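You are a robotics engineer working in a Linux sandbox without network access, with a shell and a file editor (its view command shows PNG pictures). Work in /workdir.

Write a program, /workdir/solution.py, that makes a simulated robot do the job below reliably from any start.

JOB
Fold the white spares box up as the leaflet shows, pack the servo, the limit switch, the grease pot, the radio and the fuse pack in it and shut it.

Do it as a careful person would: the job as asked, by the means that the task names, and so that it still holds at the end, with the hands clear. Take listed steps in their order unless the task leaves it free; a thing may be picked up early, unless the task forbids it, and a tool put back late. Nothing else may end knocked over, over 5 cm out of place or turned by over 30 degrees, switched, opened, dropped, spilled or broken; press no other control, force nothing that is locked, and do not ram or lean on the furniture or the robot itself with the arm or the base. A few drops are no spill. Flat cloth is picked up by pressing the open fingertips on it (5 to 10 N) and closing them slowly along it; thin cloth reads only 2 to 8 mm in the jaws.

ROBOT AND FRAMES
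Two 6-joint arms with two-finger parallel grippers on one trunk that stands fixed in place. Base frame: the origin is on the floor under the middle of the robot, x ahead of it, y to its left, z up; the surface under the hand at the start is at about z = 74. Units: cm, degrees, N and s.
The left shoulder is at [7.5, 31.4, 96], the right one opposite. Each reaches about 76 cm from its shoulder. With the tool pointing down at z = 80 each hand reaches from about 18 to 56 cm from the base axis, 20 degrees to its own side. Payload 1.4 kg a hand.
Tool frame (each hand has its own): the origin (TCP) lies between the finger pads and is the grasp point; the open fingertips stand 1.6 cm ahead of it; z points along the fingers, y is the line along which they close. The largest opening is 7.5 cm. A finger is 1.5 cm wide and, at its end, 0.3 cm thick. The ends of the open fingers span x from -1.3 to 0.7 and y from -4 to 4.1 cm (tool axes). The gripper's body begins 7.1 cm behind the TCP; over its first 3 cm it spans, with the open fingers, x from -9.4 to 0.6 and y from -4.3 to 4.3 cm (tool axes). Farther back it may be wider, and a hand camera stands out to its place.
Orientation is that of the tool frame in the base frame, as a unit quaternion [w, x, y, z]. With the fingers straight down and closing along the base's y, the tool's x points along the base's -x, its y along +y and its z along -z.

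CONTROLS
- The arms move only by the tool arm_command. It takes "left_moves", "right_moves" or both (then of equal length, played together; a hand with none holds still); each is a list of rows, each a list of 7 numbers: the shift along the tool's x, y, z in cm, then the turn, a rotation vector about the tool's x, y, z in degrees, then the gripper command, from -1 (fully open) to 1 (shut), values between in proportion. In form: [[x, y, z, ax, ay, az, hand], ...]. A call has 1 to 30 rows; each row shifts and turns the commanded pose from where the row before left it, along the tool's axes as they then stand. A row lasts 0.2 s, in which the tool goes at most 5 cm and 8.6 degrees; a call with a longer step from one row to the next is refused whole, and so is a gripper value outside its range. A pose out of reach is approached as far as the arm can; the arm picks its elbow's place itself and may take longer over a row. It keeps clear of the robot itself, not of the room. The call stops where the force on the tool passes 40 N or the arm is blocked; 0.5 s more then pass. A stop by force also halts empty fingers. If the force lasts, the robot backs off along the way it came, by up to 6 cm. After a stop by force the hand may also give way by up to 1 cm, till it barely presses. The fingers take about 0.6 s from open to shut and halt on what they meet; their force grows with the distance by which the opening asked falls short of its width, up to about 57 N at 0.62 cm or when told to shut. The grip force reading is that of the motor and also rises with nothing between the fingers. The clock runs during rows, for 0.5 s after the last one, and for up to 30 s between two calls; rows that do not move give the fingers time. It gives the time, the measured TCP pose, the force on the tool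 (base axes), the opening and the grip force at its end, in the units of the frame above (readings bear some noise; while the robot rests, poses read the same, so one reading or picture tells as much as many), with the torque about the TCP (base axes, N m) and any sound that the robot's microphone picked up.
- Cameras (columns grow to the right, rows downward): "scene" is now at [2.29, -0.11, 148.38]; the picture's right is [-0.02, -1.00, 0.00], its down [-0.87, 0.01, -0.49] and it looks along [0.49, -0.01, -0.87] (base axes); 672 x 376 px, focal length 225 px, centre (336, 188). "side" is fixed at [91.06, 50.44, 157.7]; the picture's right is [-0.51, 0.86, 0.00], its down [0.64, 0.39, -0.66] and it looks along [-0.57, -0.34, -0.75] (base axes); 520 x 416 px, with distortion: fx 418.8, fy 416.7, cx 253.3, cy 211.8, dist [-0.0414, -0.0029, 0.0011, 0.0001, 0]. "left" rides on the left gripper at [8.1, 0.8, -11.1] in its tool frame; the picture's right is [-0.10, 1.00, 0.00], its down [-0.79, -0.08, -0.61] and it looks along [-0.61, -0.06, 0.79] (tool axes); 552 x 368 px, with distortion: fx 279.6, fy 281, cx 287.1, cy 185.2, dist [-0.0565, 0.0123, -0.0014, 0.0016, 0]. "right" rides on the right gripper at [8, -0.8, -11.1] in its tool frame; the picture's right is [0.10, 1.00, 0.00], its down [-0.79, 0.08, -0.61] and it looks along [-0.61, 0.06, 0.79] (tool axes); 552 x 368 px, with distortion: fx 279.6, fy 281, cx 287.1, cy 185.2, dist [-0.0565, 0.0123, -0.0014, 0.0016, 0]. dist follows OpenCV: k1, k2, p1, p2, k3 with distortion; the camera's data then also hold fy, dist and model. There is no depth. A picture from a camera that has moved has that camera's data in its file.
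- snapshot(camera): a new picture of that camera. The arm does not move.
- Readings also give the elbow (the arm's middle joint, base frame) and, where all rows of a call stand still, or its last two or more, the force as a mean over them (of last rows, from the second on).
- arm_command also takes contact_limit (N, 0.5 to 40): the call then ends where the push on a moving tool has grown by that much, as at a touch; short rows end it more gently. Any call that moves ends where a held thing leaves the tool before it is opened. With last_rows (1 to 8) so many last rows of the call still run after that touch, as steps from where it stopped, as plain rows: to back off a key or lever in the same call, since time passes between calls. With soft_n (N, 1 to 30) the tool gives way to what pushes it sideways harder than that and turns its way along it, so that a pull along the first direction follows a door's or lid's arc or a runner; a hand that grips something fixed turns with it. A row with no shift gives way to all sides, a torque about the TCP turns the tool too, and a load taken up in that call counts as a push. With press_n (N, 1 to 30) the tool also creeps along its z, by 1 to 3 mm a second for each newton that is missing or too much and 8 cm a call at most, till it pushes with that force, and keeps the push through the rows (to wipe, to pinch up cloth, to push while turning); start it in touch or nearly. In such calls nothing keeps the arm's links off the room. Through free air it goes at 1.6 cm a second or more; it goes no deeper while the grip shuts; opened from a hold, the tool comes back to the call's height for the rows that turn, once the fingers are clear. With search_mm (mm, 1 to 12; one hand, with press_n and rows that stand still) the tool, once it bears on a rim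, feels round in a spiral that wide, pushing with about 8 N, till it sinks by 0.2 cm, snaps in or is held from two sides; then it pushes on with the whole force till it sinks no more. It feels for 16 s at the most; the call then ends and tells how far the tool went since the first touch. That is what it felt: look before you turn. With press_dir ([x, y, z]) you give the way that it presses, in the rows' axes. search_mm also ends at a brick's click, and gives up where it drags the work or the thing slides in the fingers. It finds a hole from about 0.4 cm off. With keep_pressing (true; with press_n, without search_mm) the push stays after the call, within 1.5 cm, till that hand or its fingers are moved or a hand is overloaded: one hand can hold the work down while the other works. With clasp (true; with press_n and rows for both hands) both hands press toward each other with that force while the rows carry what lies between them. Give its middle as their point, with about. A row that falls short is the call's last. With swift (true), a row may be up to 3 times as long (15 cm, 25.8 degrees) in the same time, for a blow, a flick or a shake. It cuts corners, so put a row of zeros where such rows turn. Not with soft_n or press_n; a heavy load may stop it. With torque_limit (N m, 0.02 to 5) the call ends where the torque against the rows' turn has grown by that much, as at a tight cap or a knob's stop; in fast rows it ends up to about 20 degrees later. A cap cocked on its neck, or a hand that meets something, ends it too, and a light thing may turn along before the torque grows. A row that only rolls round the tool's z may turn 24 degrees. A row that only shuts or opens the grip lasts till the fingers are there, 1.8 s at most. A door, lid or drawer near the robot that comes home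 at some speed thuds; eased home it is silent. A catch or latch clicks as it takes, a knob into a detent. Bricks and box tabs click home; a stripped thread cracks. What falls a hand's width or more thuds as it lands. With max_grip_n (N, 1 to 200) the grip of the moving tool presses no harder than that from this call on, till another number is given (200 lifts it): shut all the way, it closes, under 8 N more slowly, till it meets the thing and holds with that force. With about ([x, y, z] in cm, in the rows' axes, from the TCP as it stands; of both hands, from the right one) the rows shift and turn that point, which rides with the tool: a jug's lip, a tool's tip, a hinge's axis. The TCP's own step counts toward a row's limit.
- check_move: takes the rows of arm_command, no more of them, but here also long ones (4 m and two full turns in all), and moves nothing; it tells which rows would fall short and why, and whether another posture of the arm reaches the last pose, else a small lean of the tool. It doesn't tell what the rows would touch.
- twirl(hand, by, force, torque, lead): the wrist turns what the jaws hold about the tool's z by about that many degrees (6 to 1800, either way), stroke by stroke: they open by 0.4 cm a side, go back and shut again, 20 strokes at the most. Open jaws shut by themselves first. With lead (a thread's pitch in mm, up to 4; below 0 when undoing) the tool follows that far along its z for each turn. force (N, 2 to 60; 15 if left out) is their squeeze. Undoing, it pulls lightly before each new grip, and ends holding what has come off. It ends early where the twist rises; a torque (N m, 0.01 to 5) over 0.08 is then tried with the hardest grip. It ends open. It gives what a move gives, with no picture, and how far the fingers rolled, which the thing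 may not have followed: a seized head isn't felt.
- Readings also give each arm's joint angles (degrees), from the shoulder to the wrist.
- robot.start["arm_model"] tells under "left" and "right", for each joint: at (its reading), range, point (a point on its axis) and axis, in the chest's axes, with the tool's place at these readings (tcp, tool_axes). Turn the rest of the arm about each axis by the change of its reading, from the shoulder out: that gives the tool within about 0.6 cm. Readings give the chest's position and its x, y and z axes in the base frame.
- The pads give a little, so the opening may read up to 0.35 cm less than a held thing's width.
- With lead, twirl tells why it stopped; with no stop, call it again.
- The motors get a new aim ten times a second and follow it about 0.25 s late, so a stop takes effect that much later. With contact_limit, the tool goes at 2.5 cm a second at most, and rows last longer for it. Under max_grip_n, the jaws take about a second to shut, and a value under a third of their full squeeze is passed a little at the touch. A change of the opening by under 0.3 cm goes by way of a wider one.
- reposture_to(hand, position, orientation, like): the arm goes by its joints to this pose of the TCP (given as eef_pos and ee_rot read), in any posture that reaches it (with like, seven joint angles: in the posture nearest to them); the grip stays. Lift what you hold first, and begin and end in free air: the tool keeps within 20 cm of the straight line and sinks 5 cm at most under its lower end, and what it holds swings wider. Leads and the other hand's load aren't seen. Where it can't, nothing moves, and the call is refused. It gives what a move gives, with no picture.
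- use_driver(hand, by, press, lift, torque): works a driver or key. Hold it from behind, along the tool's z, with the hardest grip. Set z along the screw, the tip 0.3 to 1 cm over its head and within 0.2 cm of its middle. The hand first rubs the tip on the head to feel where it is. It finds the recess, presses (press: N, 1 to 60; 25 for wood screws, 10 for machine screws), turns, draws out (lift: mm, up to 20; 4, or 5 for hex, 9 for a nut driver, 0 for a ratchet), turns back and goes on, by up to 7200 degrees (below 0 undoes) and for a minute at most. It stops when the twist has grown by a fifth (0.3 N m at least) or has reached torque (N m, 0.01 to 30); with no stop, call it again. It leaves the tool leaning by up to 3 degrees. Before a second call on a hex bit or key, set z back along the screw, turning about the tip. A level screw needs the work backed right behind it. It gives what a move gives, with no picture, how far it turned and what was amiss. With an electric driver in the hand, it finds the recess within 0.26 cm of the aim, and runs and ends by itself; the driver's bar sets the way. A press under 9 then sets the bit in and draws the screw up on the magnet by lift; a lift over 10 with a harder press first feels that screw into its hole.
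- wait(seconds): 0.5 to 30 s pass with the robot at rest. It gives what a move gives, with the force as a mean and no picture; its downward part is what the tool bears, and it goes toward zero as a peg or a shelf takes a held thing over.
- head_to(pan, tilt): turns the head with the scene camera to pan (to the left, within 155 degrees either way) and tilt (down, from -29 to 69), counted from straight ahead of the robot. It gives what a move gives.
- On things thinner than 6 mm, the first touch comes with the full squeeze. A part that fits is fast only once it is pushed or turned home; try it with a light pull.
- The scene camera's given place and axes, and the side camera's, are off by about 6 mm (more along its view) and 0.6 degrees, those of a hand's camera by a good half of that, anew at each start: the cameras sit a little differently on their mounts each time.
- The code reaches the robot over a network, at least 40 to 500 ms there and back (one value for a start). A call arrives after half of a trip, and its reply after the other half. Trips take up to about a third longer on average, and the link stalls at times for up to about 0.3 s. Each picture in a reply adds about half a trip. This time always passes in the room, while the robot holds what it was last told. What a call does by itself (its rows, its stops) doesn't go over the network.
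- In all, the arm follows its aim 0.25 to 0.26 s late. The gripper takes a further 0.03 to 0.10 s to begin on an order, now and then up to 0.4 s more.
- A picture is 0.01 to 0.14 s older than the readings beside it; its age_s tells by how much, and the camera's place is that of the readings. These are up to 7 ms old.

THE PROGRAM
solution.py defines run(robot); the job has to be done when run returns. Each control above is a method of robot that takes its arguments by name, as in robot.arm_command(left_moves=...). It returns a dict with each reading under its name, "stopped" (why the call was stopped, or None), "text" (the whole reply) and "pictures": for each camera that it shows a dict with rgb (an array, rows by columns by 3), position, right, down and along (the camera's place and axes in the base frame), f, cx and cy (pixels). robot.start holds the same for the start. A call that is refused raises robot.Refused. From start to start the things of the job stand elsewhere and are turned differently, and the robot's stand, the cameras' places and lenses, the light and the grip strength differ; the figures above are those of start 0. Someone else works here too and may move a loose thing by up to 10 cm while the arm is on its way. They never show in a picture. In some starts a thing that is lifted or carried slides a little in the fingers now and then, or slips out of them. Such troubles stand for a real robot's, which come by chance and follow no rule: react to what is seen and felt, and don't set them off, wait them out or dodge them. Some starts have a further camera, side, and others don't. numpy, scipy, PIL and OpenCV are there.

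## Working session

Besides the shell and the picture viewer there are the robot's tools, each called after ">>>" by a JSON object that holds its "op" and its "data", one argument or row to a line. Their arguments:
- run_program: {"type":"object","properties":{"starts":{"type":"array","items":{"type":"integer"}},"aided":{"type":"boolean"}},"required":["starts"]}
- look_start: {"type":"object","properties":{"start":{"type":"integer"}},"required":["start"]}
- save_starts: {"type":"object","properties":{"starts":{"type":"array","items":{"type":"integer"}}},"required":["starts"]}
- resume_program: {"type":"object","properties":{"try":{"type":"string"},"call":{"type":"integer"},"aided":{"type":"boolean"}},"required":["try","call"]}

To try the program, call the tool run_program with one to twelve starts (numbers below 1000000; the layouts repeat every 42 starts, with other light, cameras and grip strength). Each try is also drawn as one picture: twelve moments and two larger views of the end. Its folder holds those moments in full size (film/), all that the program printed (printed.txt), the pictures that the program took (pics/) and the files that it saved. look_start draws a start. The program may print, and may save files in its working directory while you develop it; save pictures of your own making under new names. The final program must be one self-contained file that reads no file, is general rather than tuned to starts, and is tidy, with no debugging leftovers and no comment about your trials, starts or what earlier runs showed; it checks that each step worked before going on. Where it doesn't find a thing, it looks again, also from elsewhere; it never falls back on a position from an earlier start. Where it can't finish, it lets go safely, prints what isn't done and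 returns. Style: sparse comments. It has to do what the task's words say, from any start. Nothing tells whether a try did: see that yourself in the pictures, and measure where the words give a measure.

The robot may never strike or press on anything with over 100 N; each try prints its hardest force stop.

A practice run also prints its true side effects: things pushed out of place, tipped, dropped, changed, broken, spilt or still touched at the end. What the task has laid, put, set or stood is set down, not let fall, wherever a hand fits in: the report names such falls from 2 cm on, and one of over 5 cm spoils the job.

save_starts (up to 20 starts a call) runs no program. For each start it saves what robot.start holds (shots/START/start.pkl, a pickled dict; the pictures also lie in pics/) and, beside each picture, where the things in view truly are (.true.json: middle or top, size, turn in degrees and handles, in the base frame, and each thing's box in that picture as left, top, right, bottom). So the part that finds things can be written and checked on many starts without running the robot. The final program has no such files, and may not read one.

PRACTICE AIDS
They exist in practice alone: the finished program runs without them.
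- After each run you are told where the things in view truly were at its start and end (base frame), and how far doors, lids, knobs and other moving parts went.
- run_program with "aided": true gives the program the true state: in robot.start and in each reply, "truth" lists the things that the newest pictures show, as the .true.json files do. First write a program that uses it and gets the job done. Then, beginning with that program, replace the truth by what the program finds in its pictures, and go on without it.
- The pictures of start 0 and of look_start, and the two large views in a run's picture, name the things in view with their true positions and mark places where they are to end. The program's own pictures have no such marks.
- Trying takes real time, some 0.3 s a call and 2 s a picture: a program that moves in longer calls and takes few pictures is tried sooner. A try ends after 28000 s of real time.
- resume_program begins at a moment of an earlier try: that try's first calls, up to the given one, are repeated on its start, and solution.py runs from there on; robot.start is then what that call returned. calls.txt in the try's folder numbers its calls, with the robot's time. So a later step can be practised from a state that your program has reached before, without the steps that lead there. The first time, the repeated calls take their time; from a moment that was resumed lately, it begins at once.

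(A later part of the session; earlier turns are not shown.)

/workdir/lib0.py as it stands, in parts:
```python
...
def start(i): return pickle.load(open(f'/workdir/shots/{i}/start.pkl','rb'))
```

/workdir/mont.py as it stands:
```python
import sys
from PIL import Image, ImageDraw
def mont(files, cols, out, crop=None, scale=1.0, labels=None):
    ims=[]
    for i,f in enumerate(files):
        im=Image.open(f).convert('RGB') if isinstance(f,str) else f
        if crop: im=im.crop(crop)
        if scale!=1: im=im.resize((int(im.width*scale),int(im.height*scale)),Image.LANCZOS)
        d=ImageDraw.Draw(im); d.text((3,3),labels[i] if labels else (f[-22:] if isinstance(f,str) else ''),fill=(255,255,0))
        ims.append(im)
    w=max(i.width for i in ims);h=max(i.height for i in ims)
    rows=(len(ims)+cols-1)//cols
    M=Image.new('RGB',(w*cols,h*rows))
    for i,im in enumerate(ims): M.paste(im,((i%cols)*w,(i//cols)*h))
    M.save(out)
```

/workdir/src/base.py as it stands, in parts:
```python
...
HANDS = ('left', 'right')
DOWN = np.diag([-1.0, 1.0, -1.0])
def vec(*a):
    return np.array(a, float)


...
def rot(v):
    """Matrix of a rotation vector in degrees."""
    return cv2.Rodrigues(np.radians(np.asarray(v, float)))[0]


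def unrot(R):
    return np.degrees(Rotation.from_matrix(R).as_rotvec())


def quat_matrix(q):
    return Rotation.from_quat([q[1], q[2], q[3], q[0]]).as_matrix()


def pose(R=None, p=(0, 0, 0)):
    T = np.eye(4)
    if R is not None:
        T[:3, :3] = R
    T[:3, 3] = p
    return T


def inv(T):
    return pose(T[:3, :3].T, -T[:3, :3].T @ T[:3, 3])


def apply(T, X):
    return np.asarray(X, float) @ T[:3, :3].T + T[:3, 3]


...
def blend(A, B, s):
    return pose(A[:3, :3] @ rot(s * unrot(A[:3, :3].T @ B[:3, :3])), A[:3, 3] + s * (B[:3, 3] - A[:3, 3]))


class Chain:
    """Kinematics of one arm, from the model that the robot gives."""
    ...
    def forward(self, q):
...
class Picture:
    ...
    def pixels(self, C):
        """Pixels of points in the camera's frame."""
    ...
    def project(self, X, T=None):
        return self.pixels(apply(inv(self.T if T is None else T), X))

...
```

View /workdir/v/a.png

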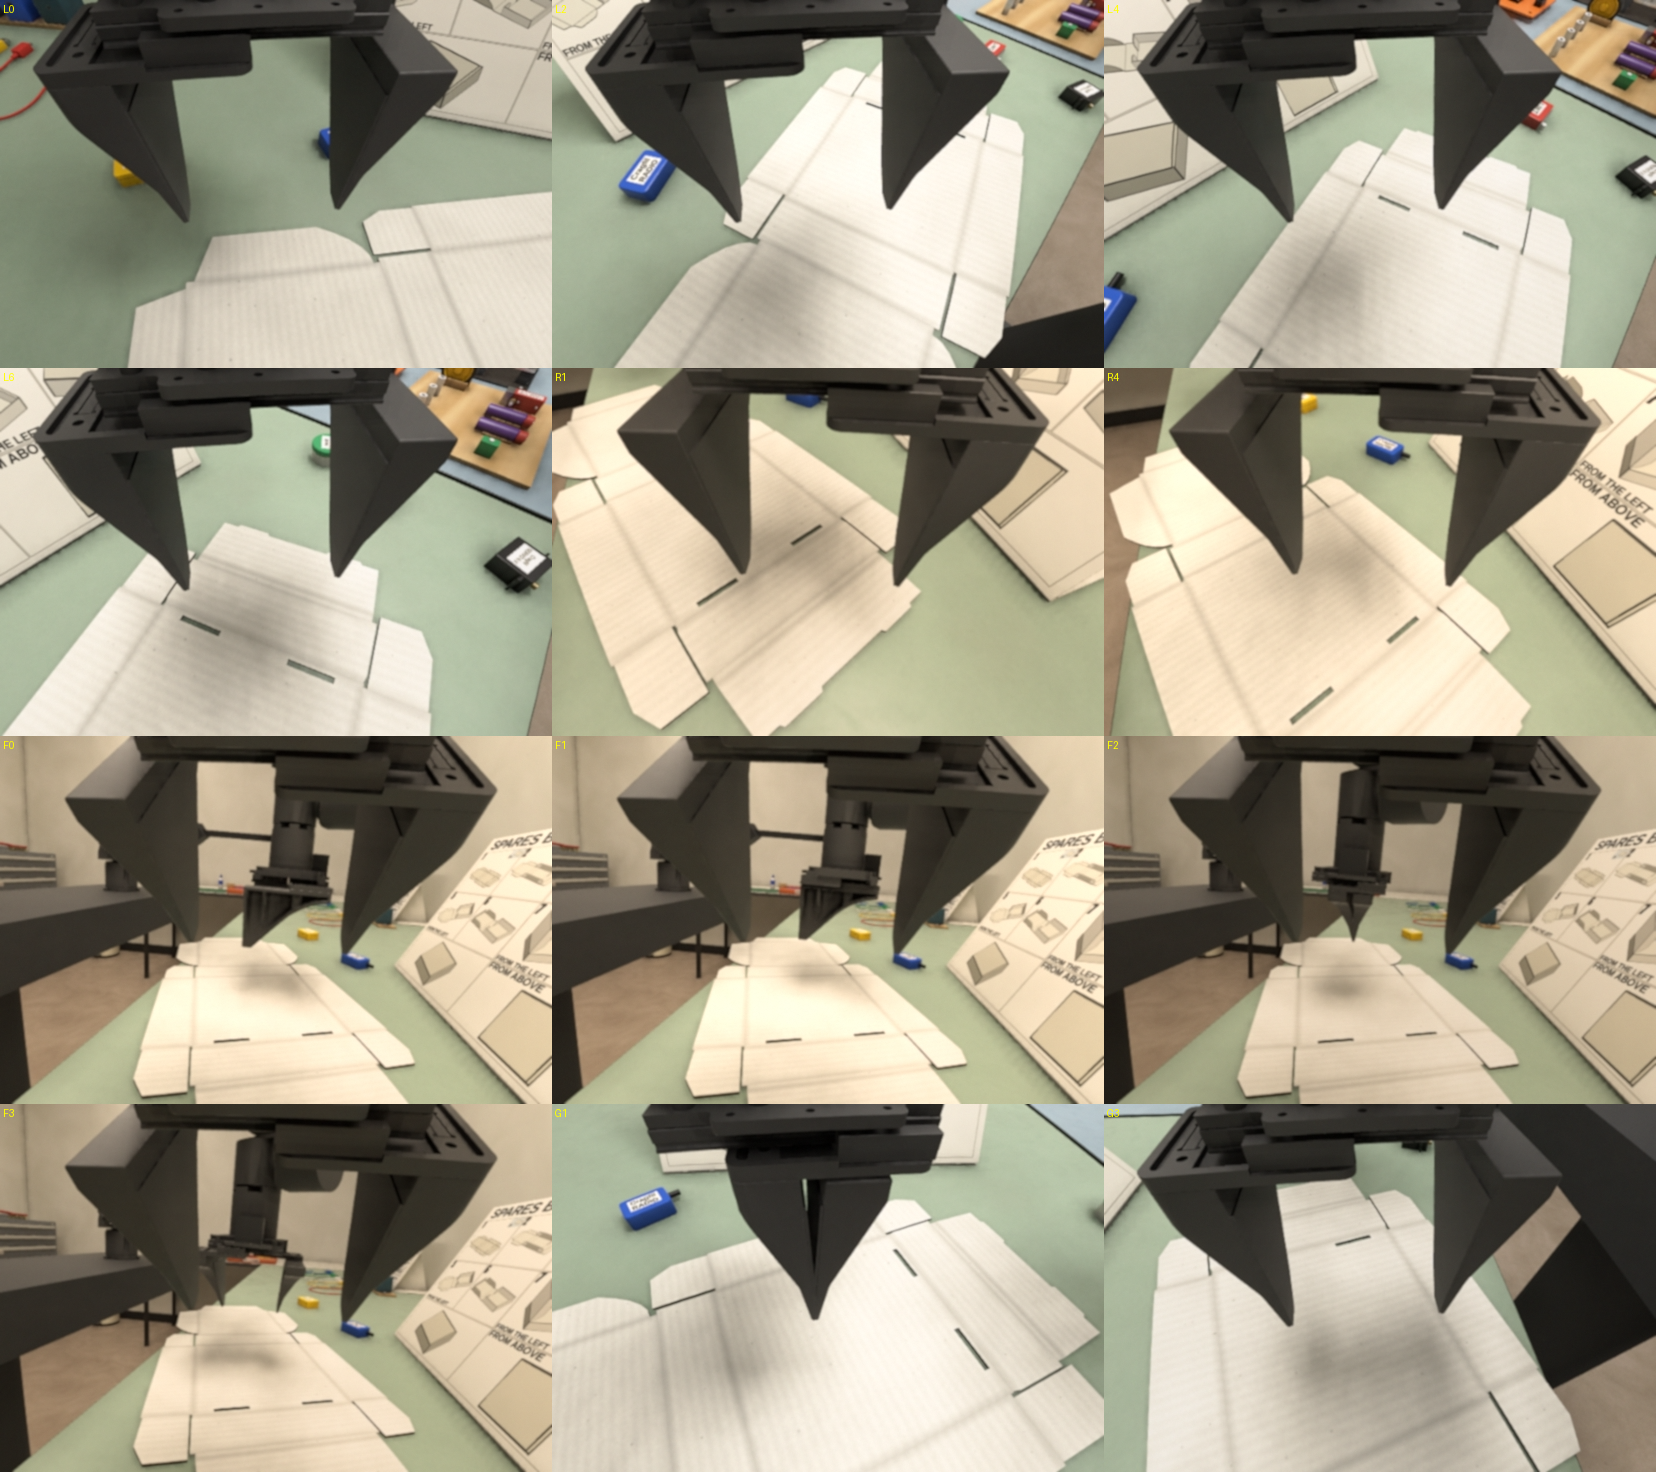

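```bash
cd /workdir; python3 - <<'E'
import sys; sys.path.insert(0,'src')
from base import *
import pickle
from lib0 import start
from mont import *
s=start(0)
chest=pose(np.array(s['chest axes']).T,s['chest position'])
ch={h:Chain(s['arm_model'][h],chest) for h in HANDS}
log=pickle.load(open('runs/005_start0/log.pkl','rb'))
E=[]
for h,T,r in log:
    q=np.array(r[h+'_joint angles'])[ch[h].used]; F=ch[h].forward(q)[0]
    E.append(np.r_[F[:3,3]-r[h+'_eef_pos'],unrot(F[:3,:3]@quat_matrix(r[h+'_ee_rot']).T)])
print(np.abs(E).max(0).round(2))
for h,T,r in log[-9:-5]: print(r[h+'_joint angles'], r['text'].split('\n')[0], r['text'].split('\n')[-3:], [k for k in r if not k.startswith(('left','right'))])
print(log[-8][2]['text'])
ims=[]
for t,c in [('F0',(190,20,350,230)),('F1',(190,20,350,230)),('F2',(170,20,330,230)),('F3',(170,20,330,230))]:
    r=pickle.load(open(f'runs/005_start0/{t}.pkl','rb')); a=r['pictures']['right']['rgb']
    a=(255*(a/255.)**0.55).astype(np.uint8)
    ims.append(Image.fromarray(a).rotate(180).crop(c))
mont(ims,4,'v/a.png',scale=2.6)
E
```

```text
[0.07 0.06 0.05 0.13 0.19 0.18]
[44.6, 66.1, 0.0, 25.8, 84.9, 89.7, -15.9] time: 66.6 ['chest axes: [[1.0, 0.0, 0.0], [0.0, 1.0, 0.0], [0.0, 0.0, 1.0]]', 'head pan, tilt: [-1.0, 60.6]', 'stops so far: 1, the hardest at 43 N'] ['stopped', 'text', 'time', 'chest position', 'chest axes', 'head pan, tilt', 'stops so far']
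[44.6, 66.1, 0.0, 25.7, 84.9, 89.7, -15.9] time: 67.5 ['chest axes: [[1.0, 0.0, 0.0], [0.0, 1.0, 0.0], [0.0, 0.0, 1.0]]', 'head pan, tilt: [-1.0, 60.6]', 'stops so far: 1, the hardest at 43 N'] ['stopped', 'text', 'time', 'chest position', 'chest axes', 'head pan, tilt', 'stops so far']
[47.4, 57.7, 0.0, 56.0, 67.3, 89.7, -50.9] time: 69.3 ['chest axes: [[1.0, 0.0, 0.0], [0.0, 1.0, 0.0], [0.0, 0.0, 1.0]]', 'head pan, tilt: [-1.0, 60.6]', 'stops so far: 1, the hardest at 43 N'] ['stopped', 'text', 'time', 'chest position', 'chest axes', 'head pan, tilt', 'stops so far']
[15.3, 17.5, 0.0, 108.1, 40.0, 48.9, -68.0] time: 71.4 ['chest axes: [[1.0, 0.0, 0.0], [0.0, 1.0, 0.0], [0.0, 0.0, 1.0]]', 'head pan, tilt: [-1.0, 60.6]', 'stops so far: 1, the hardest at 43 N'] ['stopped', 'text', 'time', 'chest position', 'chest axes', 'head pan, tilt', 'stops so far']
time: 67.5
left_eef_pos: [30.08, 44.94, 89.83]
left_ee_rot: [0.004, -0.003, 1.0, 0.001]
left_wrist_force: [-3.6, -2.2, -0.6]
left_wrist_torque: [-0.01, -0.04, 0.03]
left_width: 7.49
left_gripper_force: 0.0
left_joint angles: [-27.8, 13.2, 0.0, 108.7, 57.7, 89.9, -27.4]
left_elbow: [12.84, 33.93, 121.65]
right_eef_pos: [40.96, 2.91, 87.71]
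right_ee_rot: [0.027, -0.504, 0.863, 0.01]
right_wrist_force: [-4.4, -4.5, -3.7]
right_wrist_torque: [0.38, -0.31, 0.07]
right_width: 7.5
right_gripper_force: 0.1
right_joint angles: [44.6, 66.1, 0.0, 25.7, 84.9, 89.7, -15.9]
right_elbow: [24.52, -11.72, 106.67]
right hand out of reach, approached as far as the arm can: row 1 (row 1: joint 4 at its end (1 is at the shoulder); short by 3.1 cm and 0.0 degrees)
right joints allow a turn about the tool's z of: [130.0, -100.0]
chest position: [0.0, -0.01, 96.0]
chest axes: [[1.0, 0.0, 0.0], [0.0, 1.0, 0.0], [0.0, 0.0, 1.0]]
head pan, tilt: [-1.0, 60.6]
stops so far: 1, the hardest at 43 N
```

View /workdir/v/a.png

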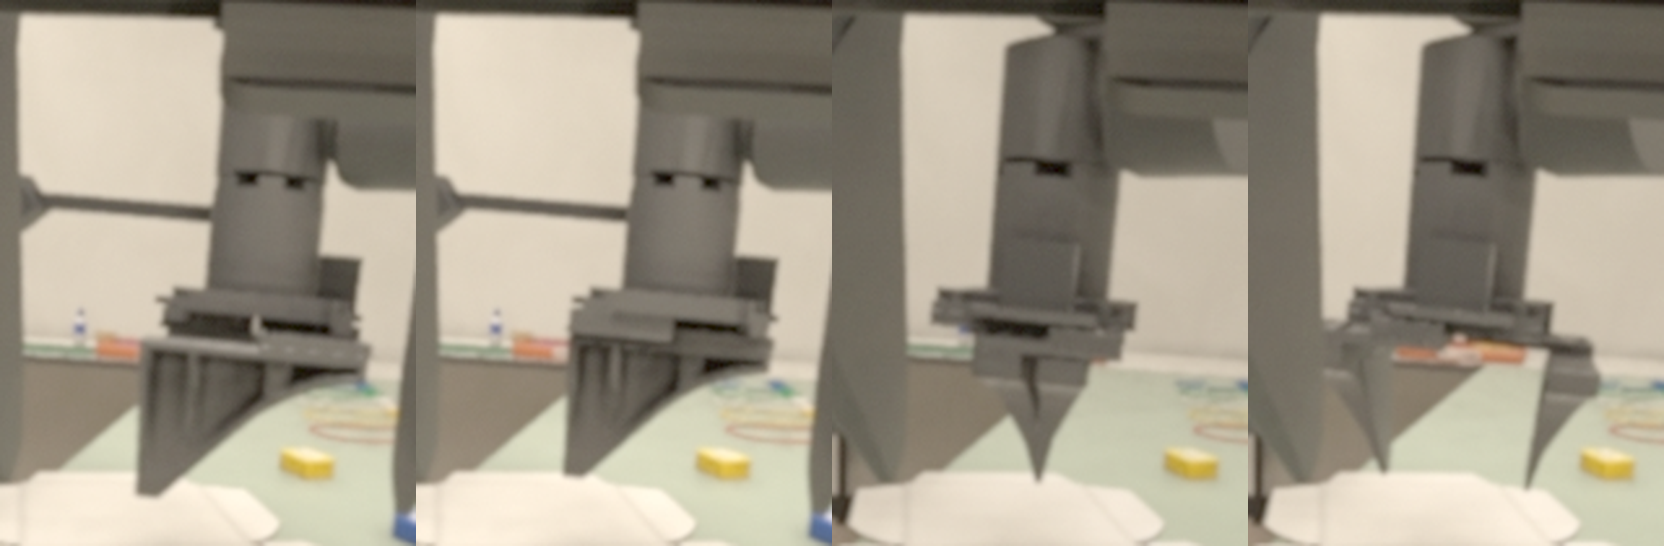

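```bash
cd /workdir; cat > fit0.py <<'E'
import sys; sys.path.insert(0,'src')
from base import *
import pickle
from mont import *
half=[(0,-19.3),(2.9,-19.3),(3.1,-19.6),(6.3,-19.6),(6.5,-19.3),(8.3,-19.3),(8.3,-14.75),None,(8.9,-14.7),(12.1,-14.7),(13.3,-13.2),(13.3,-8.8),(13.57,-8.8),(13.57,8.8),(13.3,8.8),(13.3,12.9),(12.1,14.35),(8.9,14.35),None,(8.3,14.6),(10.4,16.2),(12.4,19.4),(12.4,29.2),(8.3,31),None,(7.9,31.5),(6.8,35.4),(0,35.4)]
def segs():
    S=[]
    for a,b in zip(half,half[1:]):
        if a and b:
            S.append((a,b,0)); S.append(((-b[0],b[1]),(-a[0],a[1]),0))
    for s in(1,-1):
        S+=[((s*8.65,-8),(s*8.65,8),1),((s*8.2,16),(s*8.2,30),1)]
    for v in(9.15,14.04,31.35): S.append(((-7.5,v),(7.5,v),1))
    return S
def samples(S,step=0.6):
    P=[];N=[];K=[]
    for a,b,k in S:
        a,b=vec(*a),vec(*b);L=np.linalg.norm(b-a)
        if L<0.8: continue
        n=max(int(L/step),1); t=(b-a)/L
        for s in (np.arange(n)+.5)/n: P.append([*(a+s*(b-a)),0.28]);N.append([t[0],t[1],0]);K.append(k)
    return np.array(P),np.array(N),np.array(K)
def fit(pic,T,verbose=False):
    P,D,K=samples(segs())
    g=pic.rgb.astype(np.float32).mean(2); dark=cv2.dilate((g<85).astype(np.uint8),np.ones((5,5)))
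    g=cv2.GaussianBlur(g,(0,0),0.8)
    for rng in (40,30,20,12,8,5,4):
        uv=pic.project(P,T); t=pic.project(P+0.1*D,T)-uv; t/=np.linalg.norm(t,axis=1)[:,None]; n=np.c_[-t[:,1],t[:,0]]
        o=pic.project(P+0.1*np.c_[D[:,1],-D[:,0],0*D[:,0]],T)-uv; n*=np.sign((o*n).sum(1))[:,None]
        s=np.arange(-rng,rng+.1,0.5); Q=uv[:,None]+s[None,:,None]*n[:,None]
        smp=lambda im,Q: ndimage.map_coordinates(im,[Q[...,1],Q[...,0]],order=1,cval=np.nan)
        e=np.where(K[:,None]==0,smp(g,Q-1.5*n[:,None])-smp(g,Q+1.5*n[:,None]),4*((smp(g,Q-4*n[:,None])+smp(g,Q+4*n[:,None]))/2-smp(g,Q)))
        e[smp(dark.astype(np.float32),Q)>0]=0; e=np.nan_to_num(e)
        j=e.argmax(1); ok=(e.max(1)>20)&(j>0)&(j<len(s)-1)&(apply(inv(T),P)[:,2]>3)&((K==0)|(rng<=12))
        tg=Q[np.arange(len(P)),j]
        def res(x): return ((pic.project(P[ok],T@pose(rot(x[:3]),x[3:]))-tg[ok])*n[ok]).sum(1)
        r=least_squares(lambda x:np.r_[res(x),x*0.3],np.zeros(6),loss='cauchy',f_scale=max(rng/5,0.7))
        T=T@pose(rot(r.x[:3]),r.x[3:])
    return T,ok.sum(),np.median(np.abs(res(r.x)))
if __name__=='__main__':
    B=pose(rot([0,0,18]),[38.1,9.9,74]); acc=[]
    s=24; v,u=np.meshgrid(np.arange(38,-22,-1/s),np.arange(15,-15,-1/s)); X=np.stack([u,v,0*u+0.28],-1)
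    num=0;den=0
    for t in [f'L{i}' for i in range(8)]+[f'R{i}' for i in range(6)]+['G0','G1','G2','G3','G4','F0']:
        r=pickle.load(open(f'runs/005_start0/{t}.pkl','rb')); h=list(r['pictures'])[0]; pic=Picture(r['pictures'][h])
        T,n,m=fit(pic,inv(B)@pic.T)
        H=pose(quat_matrix(r[h+'_ee_rot']),r[h+'_eef_pos']); Ht=B@T@inv(pic.T)@H
        print(t,n,round(m,2),'tcp',H[:3,3],'err',(Ht[:3,3]-H[:3,3]).round(2),unrot(Ht[:3,:3]@H[:3,:3].T).round(1),'tool',unrot(H[:3,:3].T@Ht[:3,:3]).round(1))
        C=apply(inv(T),X); m=pic.pixels(C).astype(np.float32)
        ok=cv2.erode((pic.rgb.mean(2)>95).astype(np.uint8),np.ones((7,7)),borderValue=0).astype(np.float32)
        w=cv2.remap(ok,m,None,cv2.INTER_LINEAR)*(C[...,2]>3)/np.linalg.norm(C,axis=2)**8
        num=num+cv2.remap(pic.rgb,m,None,cv2.INTER_CUBIC)*w[...,None];den=den+w[...,None]
    im=(num/(den+1e-30)).astype(np.uint8)
    im=np.clip((im.astype(float)-90)*1.6,0,255).astype(np.uint8)
    np.save('v/mos.npy',im)
    for a,b,k in segs():
        cv2.line(im,(int((38-a[1])*s),int((15-a[0])*s)),(int((38-b[1])*s),int((15-b[0])*s)),(255,0,0),1)
    Image.fromarray(im).save('v/a.png')
E
python3 fit0.py
```

```text
Traceback (most recent call last):
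  File "/workdir/fit0.py", line 47, in <module>
    H=pose(quat_matrix(r[h+'_ee_rot']),r[h+'_eef_pos']); Ht=B@T@inv(pic.T)@H
                       ~^^^^^^^^^^^^^
KeyError: 'left_ee_rot'
```

View /workdir/v/a.png

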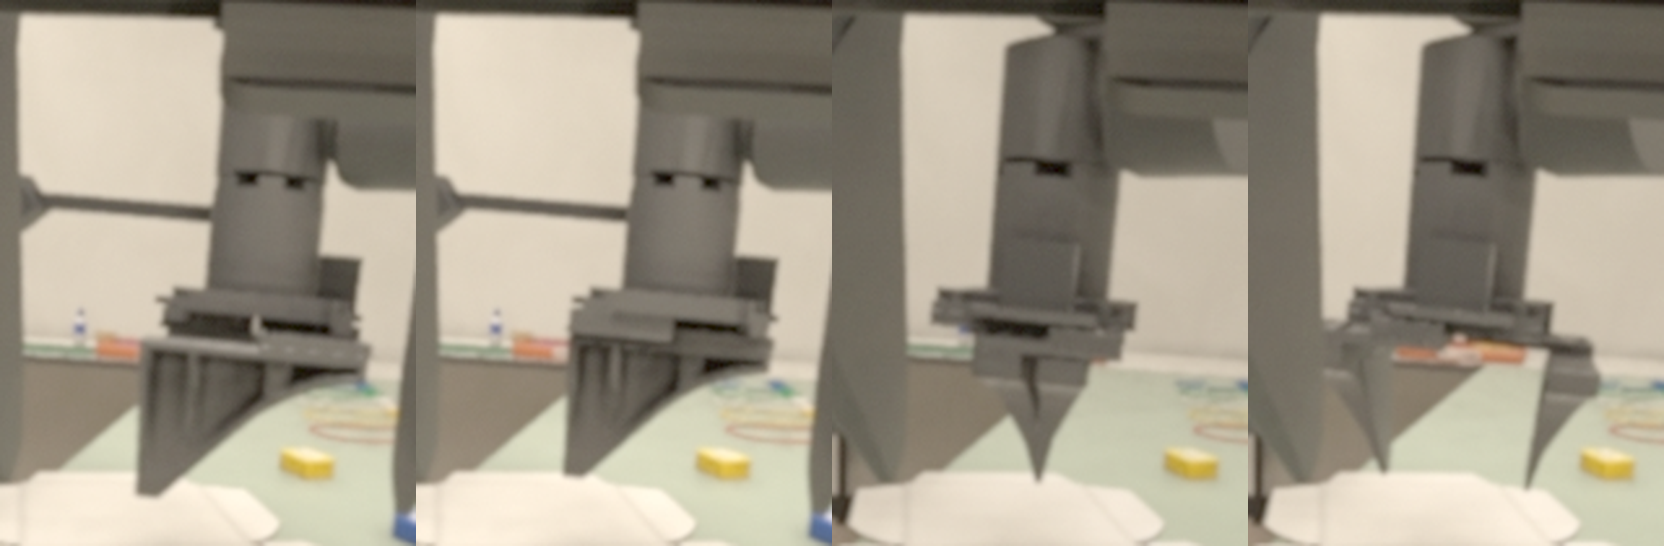

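```bash
cd /workdir; python3 - <<'E'
s=open('fit0.py').read()
s=s.replace("H=pose(quat_matrix(r[h+'_ee_rot']),r[h+'_eef_pos']);","H=pic.T@inv(MT[h]);")
s=s.replace("if __name__=='__main__':","""from lib0 import start
s0=start(0); MT={h:inv(pose(quat_matrix(s0[h+'_ee_rot']),s0[h+'_eef_pos']))@Picture(s0['pictures'][h]).T for h in HANDS}
if __name__=='__main__':""").replace("H[:3,3],'err'","H[:3,3].round(1),'err'")
open('fit0.py','w').write(s)
E
python3 fit0.py
```

```text
L0 165 0.42 tcp [38.2 36.1 87.6] err [ 0.29 -0.18 -0.43] [-0.9  2.1  0.6] tool [ 0.2  2.3 -0.6]
L1 157 0.35 tcp [42.1 33.8 83.7] err [ 0.06 -0.11 -0.06] [0.7 1.6 1.6] tool [ 0.4  1.8 -1.6]
L2 264 0.27 tcp [35.9 24.3 87.6] err [-0.07  0.09 -0.34] [1.3 2.2 1.2] tool [ 0.4  2.6 -1.2]
L3 193 0.33 tcp [44.4 19.8 85.6] err [ 0.22  0.18 -0.37] [1.3 1.5 1.3] tool [ 0.1  2.  -1.3]
L4 149 0.36 tcp [41.8 10.3 89.5] err [ 0.    0.49 -0.67] [1.9 2.2 1. ] tool [-0.1  2.9 -1. ]
L5 153 0.45 tcp [35.6  8.2 85.5] err [ 0.26  0.44 -0.54] [2.4 2.2 1.2] tool [-0.3  3.2 -1.3]
L6 99 0.1 tcp [40.3 -0.2 85.8] err [ 0.23  0.7  -0.77] [2.2 1.6 1.2] tool [-0.5  2.7 -1.2]
L7 96 0.08 tcp [44.6  3.5 83.5] err [-0.11  0.88 -0.88] [2.4 2.3 1.3] tool [-0.3  3.3 -1.3]
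R0 229 0.09 tcp [ 37.9 -16.1  88.1] err [-0.13  0.17 -0.61] [-1.1  0.2  2.1] tool [ 0.6  0.9 -2.1]
R1 278 0.4 tcp [42.2 -5.8 84.1] err [ 0.1   0.2  -0.64] [-1.3  0.1  2.1] tool [ 0.5  1.2 -2.1]
R2 186 0.41 tcp [33.7 -6.3 83.9] err [ 0.05  0.01 -0.66] [-1.5  0.   2.4] tool [ 0.7  1.3 -2.4]
R3 267 0.45 tcp [40.9  2.7 87.6] err [-0.14 -0.45 -1.55] [-2.6  1.1  2.1] tool [ 0.2  2.8 -2.1]
R4 268 0.46 tcp [40.9  2.8 87.7] err [ 0.32  0.   -0.89] [-1.3 -0.2  2.1] tool [ 0.7  1.1 -2.1]
R5 75 0.73 tcp [39.7  1.5 81.7] err [ 0.79 -1.25 -1.03] [3.2 2.1 5.7] tool [-1.5 -3.4 -5.8]
G0 184 0.35 tcp [36.  11.9 83.7] err [ 0.22  0.32 -0.55] [1.8 1.9 1.2] tool [-1.7  1.9 -1.2]
G1 179 0.44 tcp [36.  11.9 83.7] err [ 0.21  0.31 -0.56] [1.8 2.  1.2] tool [-1.8  2.  -1.2]
G2 161 0.23 tcp [35.8 12.1 83.5] err [ 0.03  0.73 -0.63] [2.  2.  1.3] tool [ 1.9  2.  -1.3]
G3 157 0.41 tcp [35.8 12.1 83.6] err [-0.07  0.65 -0.66] [2.1 1.7 1.2] tool [ 1.7  2.1 -1.2]
G4 145 0.37 tcp [35.9 12.2 83.5] err [-0.07  0.82 -0.72] [2.1 1.8 1. ] tool [ 2.7  0.2 -1. ]
F0 346 0.07 tcp [ 39.8 -12.5  89.6] err [-0.11  0.43 -0.9 ] [-1.4 -0.3  1.6] tool [-0.9  1.4 -1.4]
```

View /workdir/v/a.png

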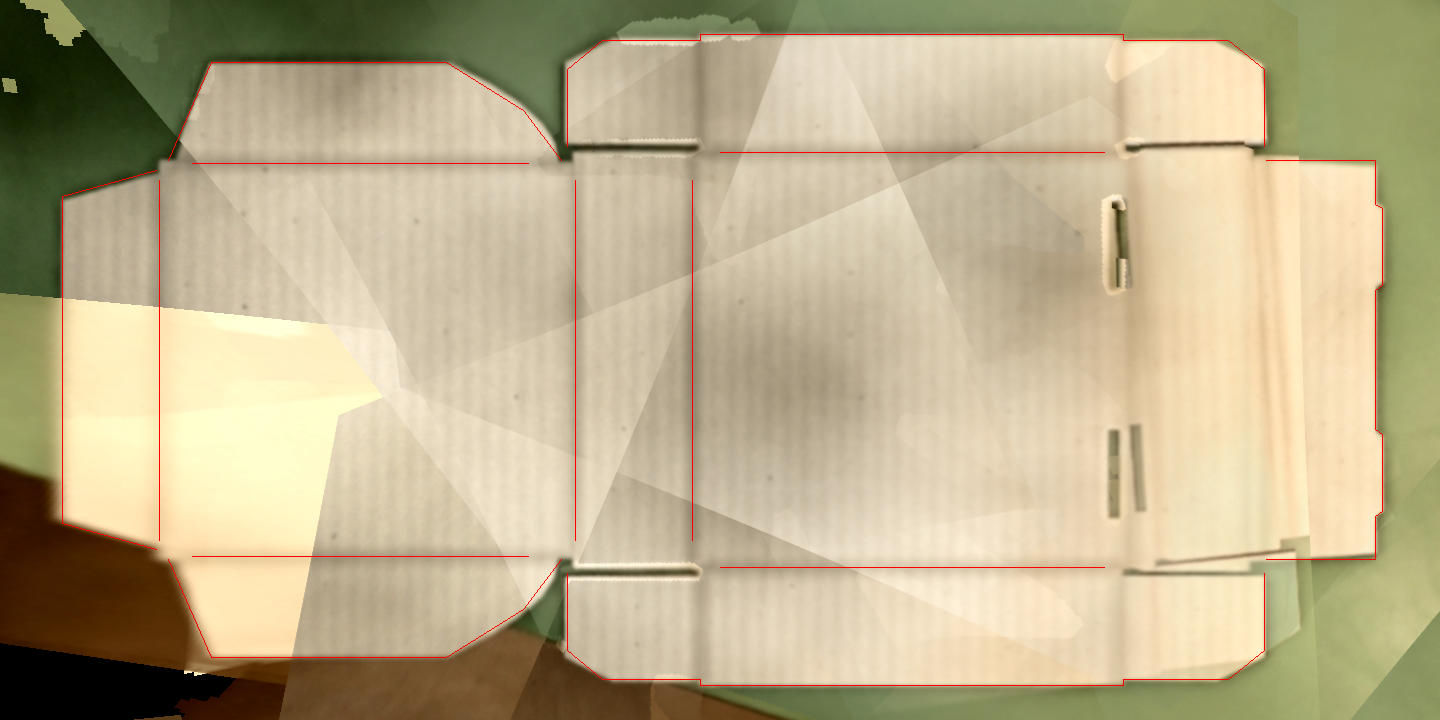

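```bash
cd /workdir; cat > src/motion.py <<'E'


TIP = 1.6


def grip_for(width):
    return float(np.clip(1 - 2 * width / 7.5, -1, 1))


def reading(reply, hand):
    return pose(quat_matrix(reply[hand + '_ee_rot']), reply[hand + '_eef_pos'])


class Arm:
    def __init__(self, hand, start):
        self.hand = hand
        self.chain = Chain(start['arm_model'][hand], pose(np.array(start['chest axes']).T, start['chest position']))
        self.update(start)
        self.aim = self.read.copy()
        self.grip = grip_for(self.width)
        self.mount = inv(self.read) @ Picture(start['pictures'][hand]).T

    def update(self, reply):
        self.read = reading(reply, self.hand)
        self.q = np.array(reply[self.hand + '_joint angles'])[self.chain.used]
        self.width = reply[self.hand + '_width']
        self.force = np.array(reply[self.hand + '_wrist_force'])


def rows_between(A, B, speed):
    cm = np.linalg.norm(B[:3, 3] - A[:3, 3])
    degrees = np.linalg.norm(unrot(A[:3, :3].T @ B[:3, :3]))
    return max(1, int(np.ceil(max(cm / (0.2 * speed), degrees / min(8.0, speed)) - 1e-6)))


class Rig:
    def __init__(self, robot):
        self.robot = robot
        self.arms = {h: Arm(h, robot.start) for h in HANDS}
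        self.reply = robot.start

    def play(self, tracks, **options):
        """Runs lists of (pose, grip), one entry a row. Returns why it stopped early, or None."""
        n = max(len(t) for t in tracks.values())
        tracks = {a: t + [t[-1]] * (n - len(t)) for a, t in tracks.items()}
        for first in range(0, n, 30):
            moves = {}
            for arm, track in tracks.items():
                rows = []
                for T, arm.grip in track[first:first + 30]:
                    D = inv(arm.aim) @ T
                    rows.append([float(x) for x in (*D[:3, 3], *unrot(D[:3, :3]), arm.grip)])
                    arm.aim = T
                moves[arm.hand + '_moves'] = rows
            self.reply = reply = self.robot.arm_command(**moves, **options)
            trouble = reply['stopped']
            for arm in self.arms.values():
                arm.update(reply)
            for arm in tracks:
                short = [l for l in reply['text'].split('\n') if l.startswith(arm.hand + ' hand')]
                if trouble or short:
                    arm.aim = arm.read.copy()
                    trouble = trouble or short[0]
            if trouble:
                print('   !!', trouble)
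                return trouble
        return None

    def track(self, arm, goals, speed=15.0, grip=None, rest=0):
        grip = arm.grip if grip is None else grip
        out, A = [], arm.aim
        for B in goals:
            n = rows_between(A, B, speed)
            out += [(blend(A, B, (i + 1) / n), grip) for i in range(n)]
            A = B
        return out + [(A, grip)] * rest

    def go(self, arm, *goals, speed=15.0, grip=None, rest=0, **options):
        return self.play({arm: self.track(arm, goals, speed, grip, rest)}, **options)
E
cat > exp/util.py <<'E'

import pickle, json, time
np.set_printoptions(precision=2, suppress=True, linewidth=200)
SHORT={'lid flap':'flap','back wall':'back','front wall':'front','inner wall':'inner','wall top':'top','left side':'Ns','right side':'Fs','left back ear':'Nbe','right back ear':'Fbe','left front ear':'Nfe','right front ear':'Ffe','left lid wing':'Nw','right lid wing':'Fw','lid':'lid'}
def tr(r):
    out={}
    for t in r.get('truth') or []:
        n=t['name']
        if n=='white spares box': out['box']=(t['centre'],t['yaw'],t['tilt'])
        elif n.startswith('white spares box ') and 'now' in t: out[SHORT[n[17:]]]=t['now']
    return out
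def trs(r):
    t=tr(r); b=t.pop('box',None)
    return str(b)+' '+' '.join(f'{k}={v:.0f}' for k,v in sorted(t.items()) if abs(v)>0.5)+' ('+str(len(t))+')'
def true_box(r):
    for t in r['truth']:
        if t['name']=='white spares box': return pose(rot([0,0,t['yaw']]),[t['centre'][0],t['centre'][1],74.0])
def tool(tip,yaw,lean=(0,0),at=(0,0,1.6)):
    """camera side points along -(cos yaw, sin yaw); lean = direction (deg) in which the fingers point"""
    R=rot([lean[1],-lean[0],0])@rot([0,0,yaw])@DOWN
    return pose(R,np.asarray(tip,float)-R@np.asarray(at,float))
E
cat > exp/e2.py <<'E'
def run(robot):
    g=Rig(robot); L,R=g.arms['left'],g.arms['right']
    B=true_box(robot.start)
    def say(tag,a):
        print(tag,'tip',apply(inv(B)@a.read,[0,0,1.6]),'aim',apply(inv(B)@a.aim,[0,0,1.6]),'F',B[:3,:3].T@a.force,trs(g.reply))
    def snap(c): g.reply=robot.snapshot(camera=c); print('  snap',c,trs(g.reply))
    g.go(L,B@tool([0,6,12],-90,(0,-25)),grip=1)
    g.go(L,B@tool([0,6,2],-90,(0,-25)));g.go(L,B@tool([0,6,-0.3],-90,(0,-25)),speed=3);say('hold',L)
    def W(u,z,lean=25): return B@tool([u,-4,z],90,(lean,10))
    g.go(R,W(-15,12),grip=1); snap('right')
    g.go(R,W(-15,2));g.go(R,W(-15,0.2),speed=3);say('down',R);snap('right')
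    for u in(-14,-13.6,-13.3,-13): g.go(R,W(u,0.2),speed=2);say('in',R)
    snap('right')
    for th in (10,20,30,45,60):
        r=4.4;g.go(R,W(-8.65-r*np.cos(np.radians(th)),0.5+r*np.sin(np.radians(th))),speed=3);say(th,R)
    snap('side')
    for u,z in[(-10,3.8),(-9,3.6)]: g.go(R,W(u,z),speed=3);say('push',R)
    g.go(R,W(-13,3.6),speed=5);say('back',R)
    for k in range(3): g.reply=robot.wait(seconds=5);print(trs(g.reply))
    for u,z in[(-8,3.4),(-7,3.2),(-6,2.8)]:
        g.go(R,W(-10,3.4),W(u,z),speed=4);say('push',R)
        g.go(R,W(-9,3.6),W(-12,3.6),speed=5);say('back',R)
        g.reply=robot.wait(seconds=5);print(trs(g.reply))
    snap('side');snap('right')
    for k in range(3): g.reply=robot.wait(seconds=20);print(trs(g.reply))
E
./b src/base.py src/motion.py exp/util.py exp/e2.py
```

```text
(no output)
```

>>> {"op": "run_program", "data": {
  "starts": [0],
  "aided": true
}}

```text
start 0: the program ran to its end; ended at 131 s after 39 calls; force stops 0; side effects: spares is still touched; picture: runs/006_start0/film.png
truly, at the start (base frame, cm): white spares box middle [38.1, 9.9, 74.1], turned 18.0 degrees; servo middle [26.2, -19.6, 75.0], turned 72.0 degrees; white spares box inside top [38.1, 10.1, 74.3], turned 18.0 degrees; limit switch middle [40.3, -20.5, 74.9], turned 91.0 degrees; grease pot middle [49.9, -22.8, 75.2], turned -59.0 degrees; radio middle [55.7, 29.5, 75.0], turned -58.0 degrees; fuse pack middle [47.1, 51.4, 75.1], turned 119.0 degrees; battery cell middle [33.5, -42.5, 75.7], turned -90.0 degrees; white spares box lid flap middle [27.8, 41.7, 74.1], turned to 0.0 degrees (shut 90.0, open 0.0); battery cell middle [33.5, -48.0, 75.7], turned -90.0 degrees; line sensor middle [34.0, -36.5, 75.8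], turned -90.0 degrees; gear motor middle [33.0, -54.5, 75.9], turned -90.0 degrees; parts board middle [38.5, -46.5, 75.0], turned -90.0 degrees; long spacer middle [45.0, -44.8, 76.3], turned -90.0 degrees; long spacer middle [45.0, -40.6, 76.3], turned -90.0 degrees; long spacer middle [45.0, -49.0, 76.3], turned -90.0 degrees
truly, at the end (base frame, cm): white spares box middle [38.3, 9.8, 74.1], turned 18.0 degrees; servo middle [26.2, -19.6, 75.0], turned 72.0 degrees; white spares box inside top [38.2, 9.9, 74.3], turned 18.0 degrees; limit switch middle [40.3, -20.5, 74.9], turned 91.0 degrees; grease pot middle [49.9, -22.8, 75.2], turned -59.0 degrees; radio middle [55.7, 29.5, 75.0], turned -58.0 degrees; fuse pack middle [47.1, 51.4, 75.1], turned 119.0 degrees; white spares box back wall middle [34.7, 20.8, 74.1], turned to 0.2 degrees (shut 90.0, open 0.0); white spares box left side middle [27.7, 6.3, 74.2], turned to 0.2 degrees (shut 90.0, open 0.0); white spares box left front ear middle [31.3, -4.8, 74.2], turned to -0.0 degrees (shut 90.0, open 0.0); white spares box left back ear middle [24.1, 17.3, 74.2], turned to 0.2 degrees (shut 90.0, open 0.0); white spares box right back ear middle [45.2, 24.2, 74.2], turned to 0.2 degrees (shut 90.0, open 0.0); white spares box right side middle [48.8, 13.2, 74.2], turned to 0.2 degrees (shut 90.0, open 0.0); white spares box front wall middle [41.9, -1.3, 74.2], turned to -0.0 degrees (shut 90.0, open 0.0); white spares box lid middle [31.2, 31.4, 74.2], turned to -0.2 degrees (shut 90.0, open 0.0); white spares box wall top middle [42.7, -3.9, 74.2], turned to -0.0 degrees (shut 90.0, open 0.0)
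truly, parts that move: white spares box lid flap turns from 90 (shut) to 0 (open) degrees: 0 at the start, 0 to 0 on the way, 0 at the end; white spares box back wall turns from 90 (shut) to 0 (open) degrees: -0 at the start, -0 to 0.2 on the way, 0.2 at the end; white spares box left back ear turns from 90 (shut) to 0 (open) degrees: 0 at the start, 0 to 0.2 on the way, 0.2 at the end; white spares box right back ear turns from 90 (shut) to 0 (open) degrees: 0 at the start, 0 to 0.2 on the way, 0.2 at the end; white spares box left side turns from 90 (shut) to 0 (open) degrees: 0 at the start, 0 to 0.2 on the way, 0.2 at the end; white spares box right side turns from 90 (shut) to 0 (open) degrees: 0 at the start, 0 to 0.2 on the way, 0.2 at the end; white spares box lid turns from 90 (shut) to 0 (open) degrees: 0 at the start, -0.2 to 0 on the way, -0.2 at the end; white spares box left lid wing turns from 90 (shut) to 0 (open) degrees: 0 at the start, 0 to 0 on the way, -0 at the end
would meet the robot's body; short by 0.6 cm and 0.0 degrees)
10 tip [-15.17  -3.94   4.75] aim [-15.17  -3.94   4.75] F [-1.36 -0.61  3.  ] ([38.1, 9.9, 74.1], 18.0, 0)  (9)
   !! right hand out of reach, approached as far as the arm can: row 1 (row 1: the arm would meet the robot's body; short by 0.5 cm and 0.0 degrees)
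20 tip [-15.17  -3.94   4.74] aim [-15.17  -3.94   4.74] F [-0.34 -0.41  4.  ] ([38.1, 9.9, 74.1], 18.0, 0)  (9)
   !! right hand out of reach, approached as far as the arm can: row 1 (row 1: the arm would meet the robot's body; short by 0.5 cm and 0.0 degrees)
30 tip [-15.17  -3.94   4.74] aim [-15.17  -3.94   4.74] F [-1.2  -0.14  2.6 ] ([38.1, 9.9, 74.1], 18.0, 0)  (9)
   !! right hand out of reach, approached as far as the arm can: row 1 (row 1: the arm would meet the robot's body; short by 0.6 cm and 0.0 degrees)
45 tip [-15.17  -3.95   4.74] aim [-15.17  -3.95   4.74] F [-0.18 -1.2   2.4 ] ([38.1, 9.9, 74.1], 18.0, 0)  (9)
60 tip [-10.59  -4.13   4.45] aim [-10.85  -4.     4.31] F [-2.45 -2.67  1.9 ] ([38.1, 9.9, 74.1], 18.0, 0)  (9)
  snap side ([38.1, 9.9, 74.1], 18.0, 0)  (9)
push tip [-9.83 -4.21  3.94] aim [-10.   -4.    3.8] F [-3.6  -4.61  2.2 ] ([38.2, 9.9, 74.1], 18.0, 0)  (9)
push tip [-8.87 -4.3   3.72] aim [-9.  -4.   3.6] F [-4.75 -3.61  1.6 ] ([38.2, 9.9, 74.1], 18.0, 0)  (9)
back tip [-12.91  -4.13   3.34] aim [-13.   -4.    3.6] F [ 4.44  2.97 -3.7 ] ([38.2, 9.9, 74.1], 18.0, 0)  (9)
([38.2, 9.9, 74.1], 18.0, 0)  (9)
([38.2, 9.9, 74.1], 18.0, 0)  (9)
([38.2, 9.9, 74.1], 18.0, 0)  (9)
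push tip [-7.49 -3.94  3.64] aim [-8.  -4.   3.4] F [-4.78 -3.39  1.8 ] ([38.2, 9.9, 74.1], 18.0, 0)  (9)
back tip [-11.9   -4.06   3.41] aim [-12.   -4.    3.6] F [ 4.27  3.45 -2.3 ] ([38.2, 9.9, 74.1], 18.0, 0)  (9)
([38.2, 9.9, 74.1], 18.0, 0)  (9)
push tip [-6.55 -3.94  3.48] aim [-7.  -4.   3.2] F [-5.73 -3.71  2.5 ] ([38.2, 9.9, 74.1], 18.0, 0)  (9)
back tip [-11.96  -4.02   3.38] aim [-12.   -4.    3.6] F [ 4.23  4.62 -2.2 ] ([38.2, 9.9, 74.1], 18.0, 0)  (9)
([38.2, 9.9, 74.1], 18.0, 0)  (9)
push tip [-5.52 -3.88  3.08] aim [-6.  -4.   2.8] F [-3.99 -3.22  2.3 ] ([38.2, 9.9, 74.1], 18.0, 0)  (9)
back tip [-12.01  -4.05   3.3 ] aim [-12.   -4.    3.6] F [ 2.98  3.03 -3.2 ] ([38.2, 9.9, 74.1], 18.0, 0)  (9)
([38.2, 9.9, 74.1], 18.0, 0)  (9)
  snap side ([38.2, 9.9, 74.1], 18.0, 0)  (9)
  snap right ([38.2, 9.9, 74.1], 18.0, 0)  (9)
([38.2, 9.8, 74.1], 18.0, 0)  (9)
([38.2, 9.8, 74.1], 18.0, 0)  (9)
([38.3, 9.8, 74.1], 18.0, 0)  (9)
```

```bash
cd /workdir; d=$(ls -d runs/* | tail -1); cat $d/printed.txt; python3 -c "
from mont import *
import glob
f=[x for x in sorted(glob.glob('$d/pics/*.png')) if '000' not in x]
mont([Image.open(x).rotate(0 if 'side' in x or 'scene' in x else 180) for x in f],3,'v/a.png',labels=[x[-14:] for x in f])"
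```

```text
hold tip [-0.43  6.29  0.3 ] aim [ 0.   6.  -0.3] F [-2.83  5.86 30.8 ] ([38.1, 9.9, 74.1], 18.0, 0)  (9)
  snap right ([38.1, 9.9, 74.1], 18.0, 0)  (9)
   !! right hand out of reach, approached as far as the arm can: row 4 (row 4: the arm would meet the robot's body; short by 2.5 cm and 0.0 degrees)
   !! right hand out of reach, approached as far as the arm can: row 1 (row 1: the arm would meet the robot's body; short by 0.6 cm and 0.0 degrees)
down tip [-15.12  -3.9    4.82] aim [-15.12  -3.9    4.82] F [-0.67  0.53  3.4 ] ([38.1, 9.9, 74.1], 18.0, 0)  (9)
  snap right ([38.1, 9.9, 74.1], 18.0, 0)  (9)
   !! right hand out of reach, approached as far as the arm can: row 1 (row 1: the arm would meet the robot's body; short by 0.4 cm and 0.0 degrees)
in tip [-15.16  -3.92   4.77] aim [-15.16  -3.92   4.77] F [-0.63 -0.64  3.8 ] ([38.1, 9.9, 74.1], 18.0, 0)  (9)
   !! right hand out of reach, approached as far as the arm can: row 1 (row 1: the arm would meet the robot's body; short by 0.3 cm and 0.0 degrees)
in tip [-15.15  -3.93   4.77] aim [-15.15  -3.93   4.77] F [-0.31 -0.32  3.5 ] ([38.1, 9.9, 74.1], 18.0, 0)  (9)
   !! right hand out of reach, approached as far as the arm can: row 1 (row 1: the arm would meet the robot's body; short by 0.4 cm and 0.0 degrees)
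in tip [-15.15  -3.93   4.76] aim [-15.15  -3.93   4.76] F [-0.47 -0.16  3.5 ] ([38.1, 9.9, 74.1], 18.0, 0)  (9)
   !! right hand out of reach, approached as far as the arm can: row 1 (row 1: the arm would meet the robot's body; short by 0.4 cm and 0.0 degrees)
in tip [-15.16  -3.93   4.75] aim [-15.16  -3.93   4.75] F [-0.79 -0.48  3.1 ] ([38.1, 9.9, 74.1], 18.0, 0)  (9)
  snap right ([38.1, 9.9, 74.1], 18.0, 0)  (9)
   !! right hand out of reach, approached as far as the arm can: row 1 (row 1: the arm would meet the robot's body; short by 0.6 cm and 0.0 degrees)
10 tip [-15.17  -3.94   4.75] aim [-15.17  -3.94   4.75] F [-1.36 -0.61  3.  ] ([38.1, 9.9, 74.1], 18.0, 0)  (9)
   !! right hand out of reach, approached as far as the arm can: row 1 (row 1: the arm would meet the robot's body; short by 0.5 cm and 0.0 degrees)
20 tip [-15.17  -3.94   4.74] aim [-15.17  -3.94   4.74] F [-0.34 -0.41  4.  ] ([38.1, 9.9, 74.1], 18.0, 0)  (9)
   !! right hand out of reach, approached as far as the arm can: row 1 (row 1: the arm would meet the robot's body; short by 0.5 cm and 0.0 degrees)
30 tip [-15.17  -3.94   4.74] aim [-15.17  -3.94   4.74] F [-1.2  -0.14  2.6 ] ([38.1, 9.9, 74.1], 18.0, 0)  (9)
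   !! right hand out of reach, approached as far as the arm can: row 1 (row 1: the arm would meet the robot's body; short by 0.6 cm and 0.0 degrees)
45 tip [-15.17  -3.95   4.74] aim [-15.17  -3.95   4.74] F [-0.18 -1.2   2.4 ] ([38.1, 9.9, 74.1], 18.0, 0)  (9)
60 tip [-10.59  -4.13   4.45] aim [-10.85  -4.     4.31] F [-2.45 -2.67  1.9 ] ([38.1, 9.9, 74.1], 18.0, 0)  (9)
  snap side ([38.1, 9.9, 74.1], 18.0, 0)  (9)
push tip [-9.83 -4.21  3.94] aim [-10.   -4.    3.8] F [-3.6  -4.61  2.2 ] ([38.2, 9.9, 74.1], 18.0, 0)  (9)
push tip [-8.87 -4.3   3.72] aim [-9.  -4.   3.6] F [-4.75 -3.61  1.6 ] ([38.2, 9.9, 74.1], 18.0, 0)  (9)
back tip [-12.91  -4.13   3.34] aim [-13.   -4.    3.6] F [ 4.44  2.97 -3.7 ] ([38.2, 9.9, 74.1], 18.0, 0)  (9)
([38.2, 9.9, 74.1], 18.0, 0)  (9)
([38.2, 9.9, 74.1], 18.0, 0)  (9)
([38.2, 9.9, 74.1], 18.0, 0)  (9)
push tip [-7.49 -3.94  3.64] aim [-8.  -4.   3.4] F [-4.78 -3.39  1.8 ] ([38.2, 9.9, 74.1], 18.0, 0)  (9)
back tip [-11.9   -4.06   3.41] aim [-12.   -4.    3.6] F [ 4.27  3.45 -2.3 ] ([38.2, 9.9, 74.1], 18.0, 0)  (9)
([38.2, 9.9, 74.1], 18.0, 0)  (9)
push tip [-6.55 -3.94  3.48] aim [-7.  -4.   3.2] F [-5.73 -3.71  2.5 ] ([38.2, 9.9, 74.1], 18.0, 0)  (9)
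back tip [-11.96  -4.02   3.38] aim [-12.   -4.    3.6] F [ 4.23  4.62 -2.2 ] ([38.2, 9.9, 74.1], 18.0, 0)  (9)
([38.2, 9.9, 74.1], 18.0, 0)  (9)
push tip [-5.52 -3.88  3.08] aim [-6.  -4.   2.8] F [-3.99 -3.22  2.3 ] ([38.2, 9.9, 74.1], 18.0, 0)  (9)
back tip [-12.01  -4.05   3.3 ] aim [-12.   -4.    3.6] F [ 2.98  3.03 -3.2 ] ([38.2, 9.9, 74.1], 18.0, 0)  (9)
([38.2, 9.9, 74.1], 18.0, 0)  (9)
  snap side ([38.2, 9.9, 74.1], 18.0, 0)  (9)
  snap right ([38.2, 9.9, 74.1], 18.0, 0)  (9)
([38.2, 9.8, 74.1], 18.0, 0)  (9)
([38.2, 9.8, 74.1], 18.0, 0)  (9)
([38.3, 9.8, 74.1], 18.0, 0)  (9)
```

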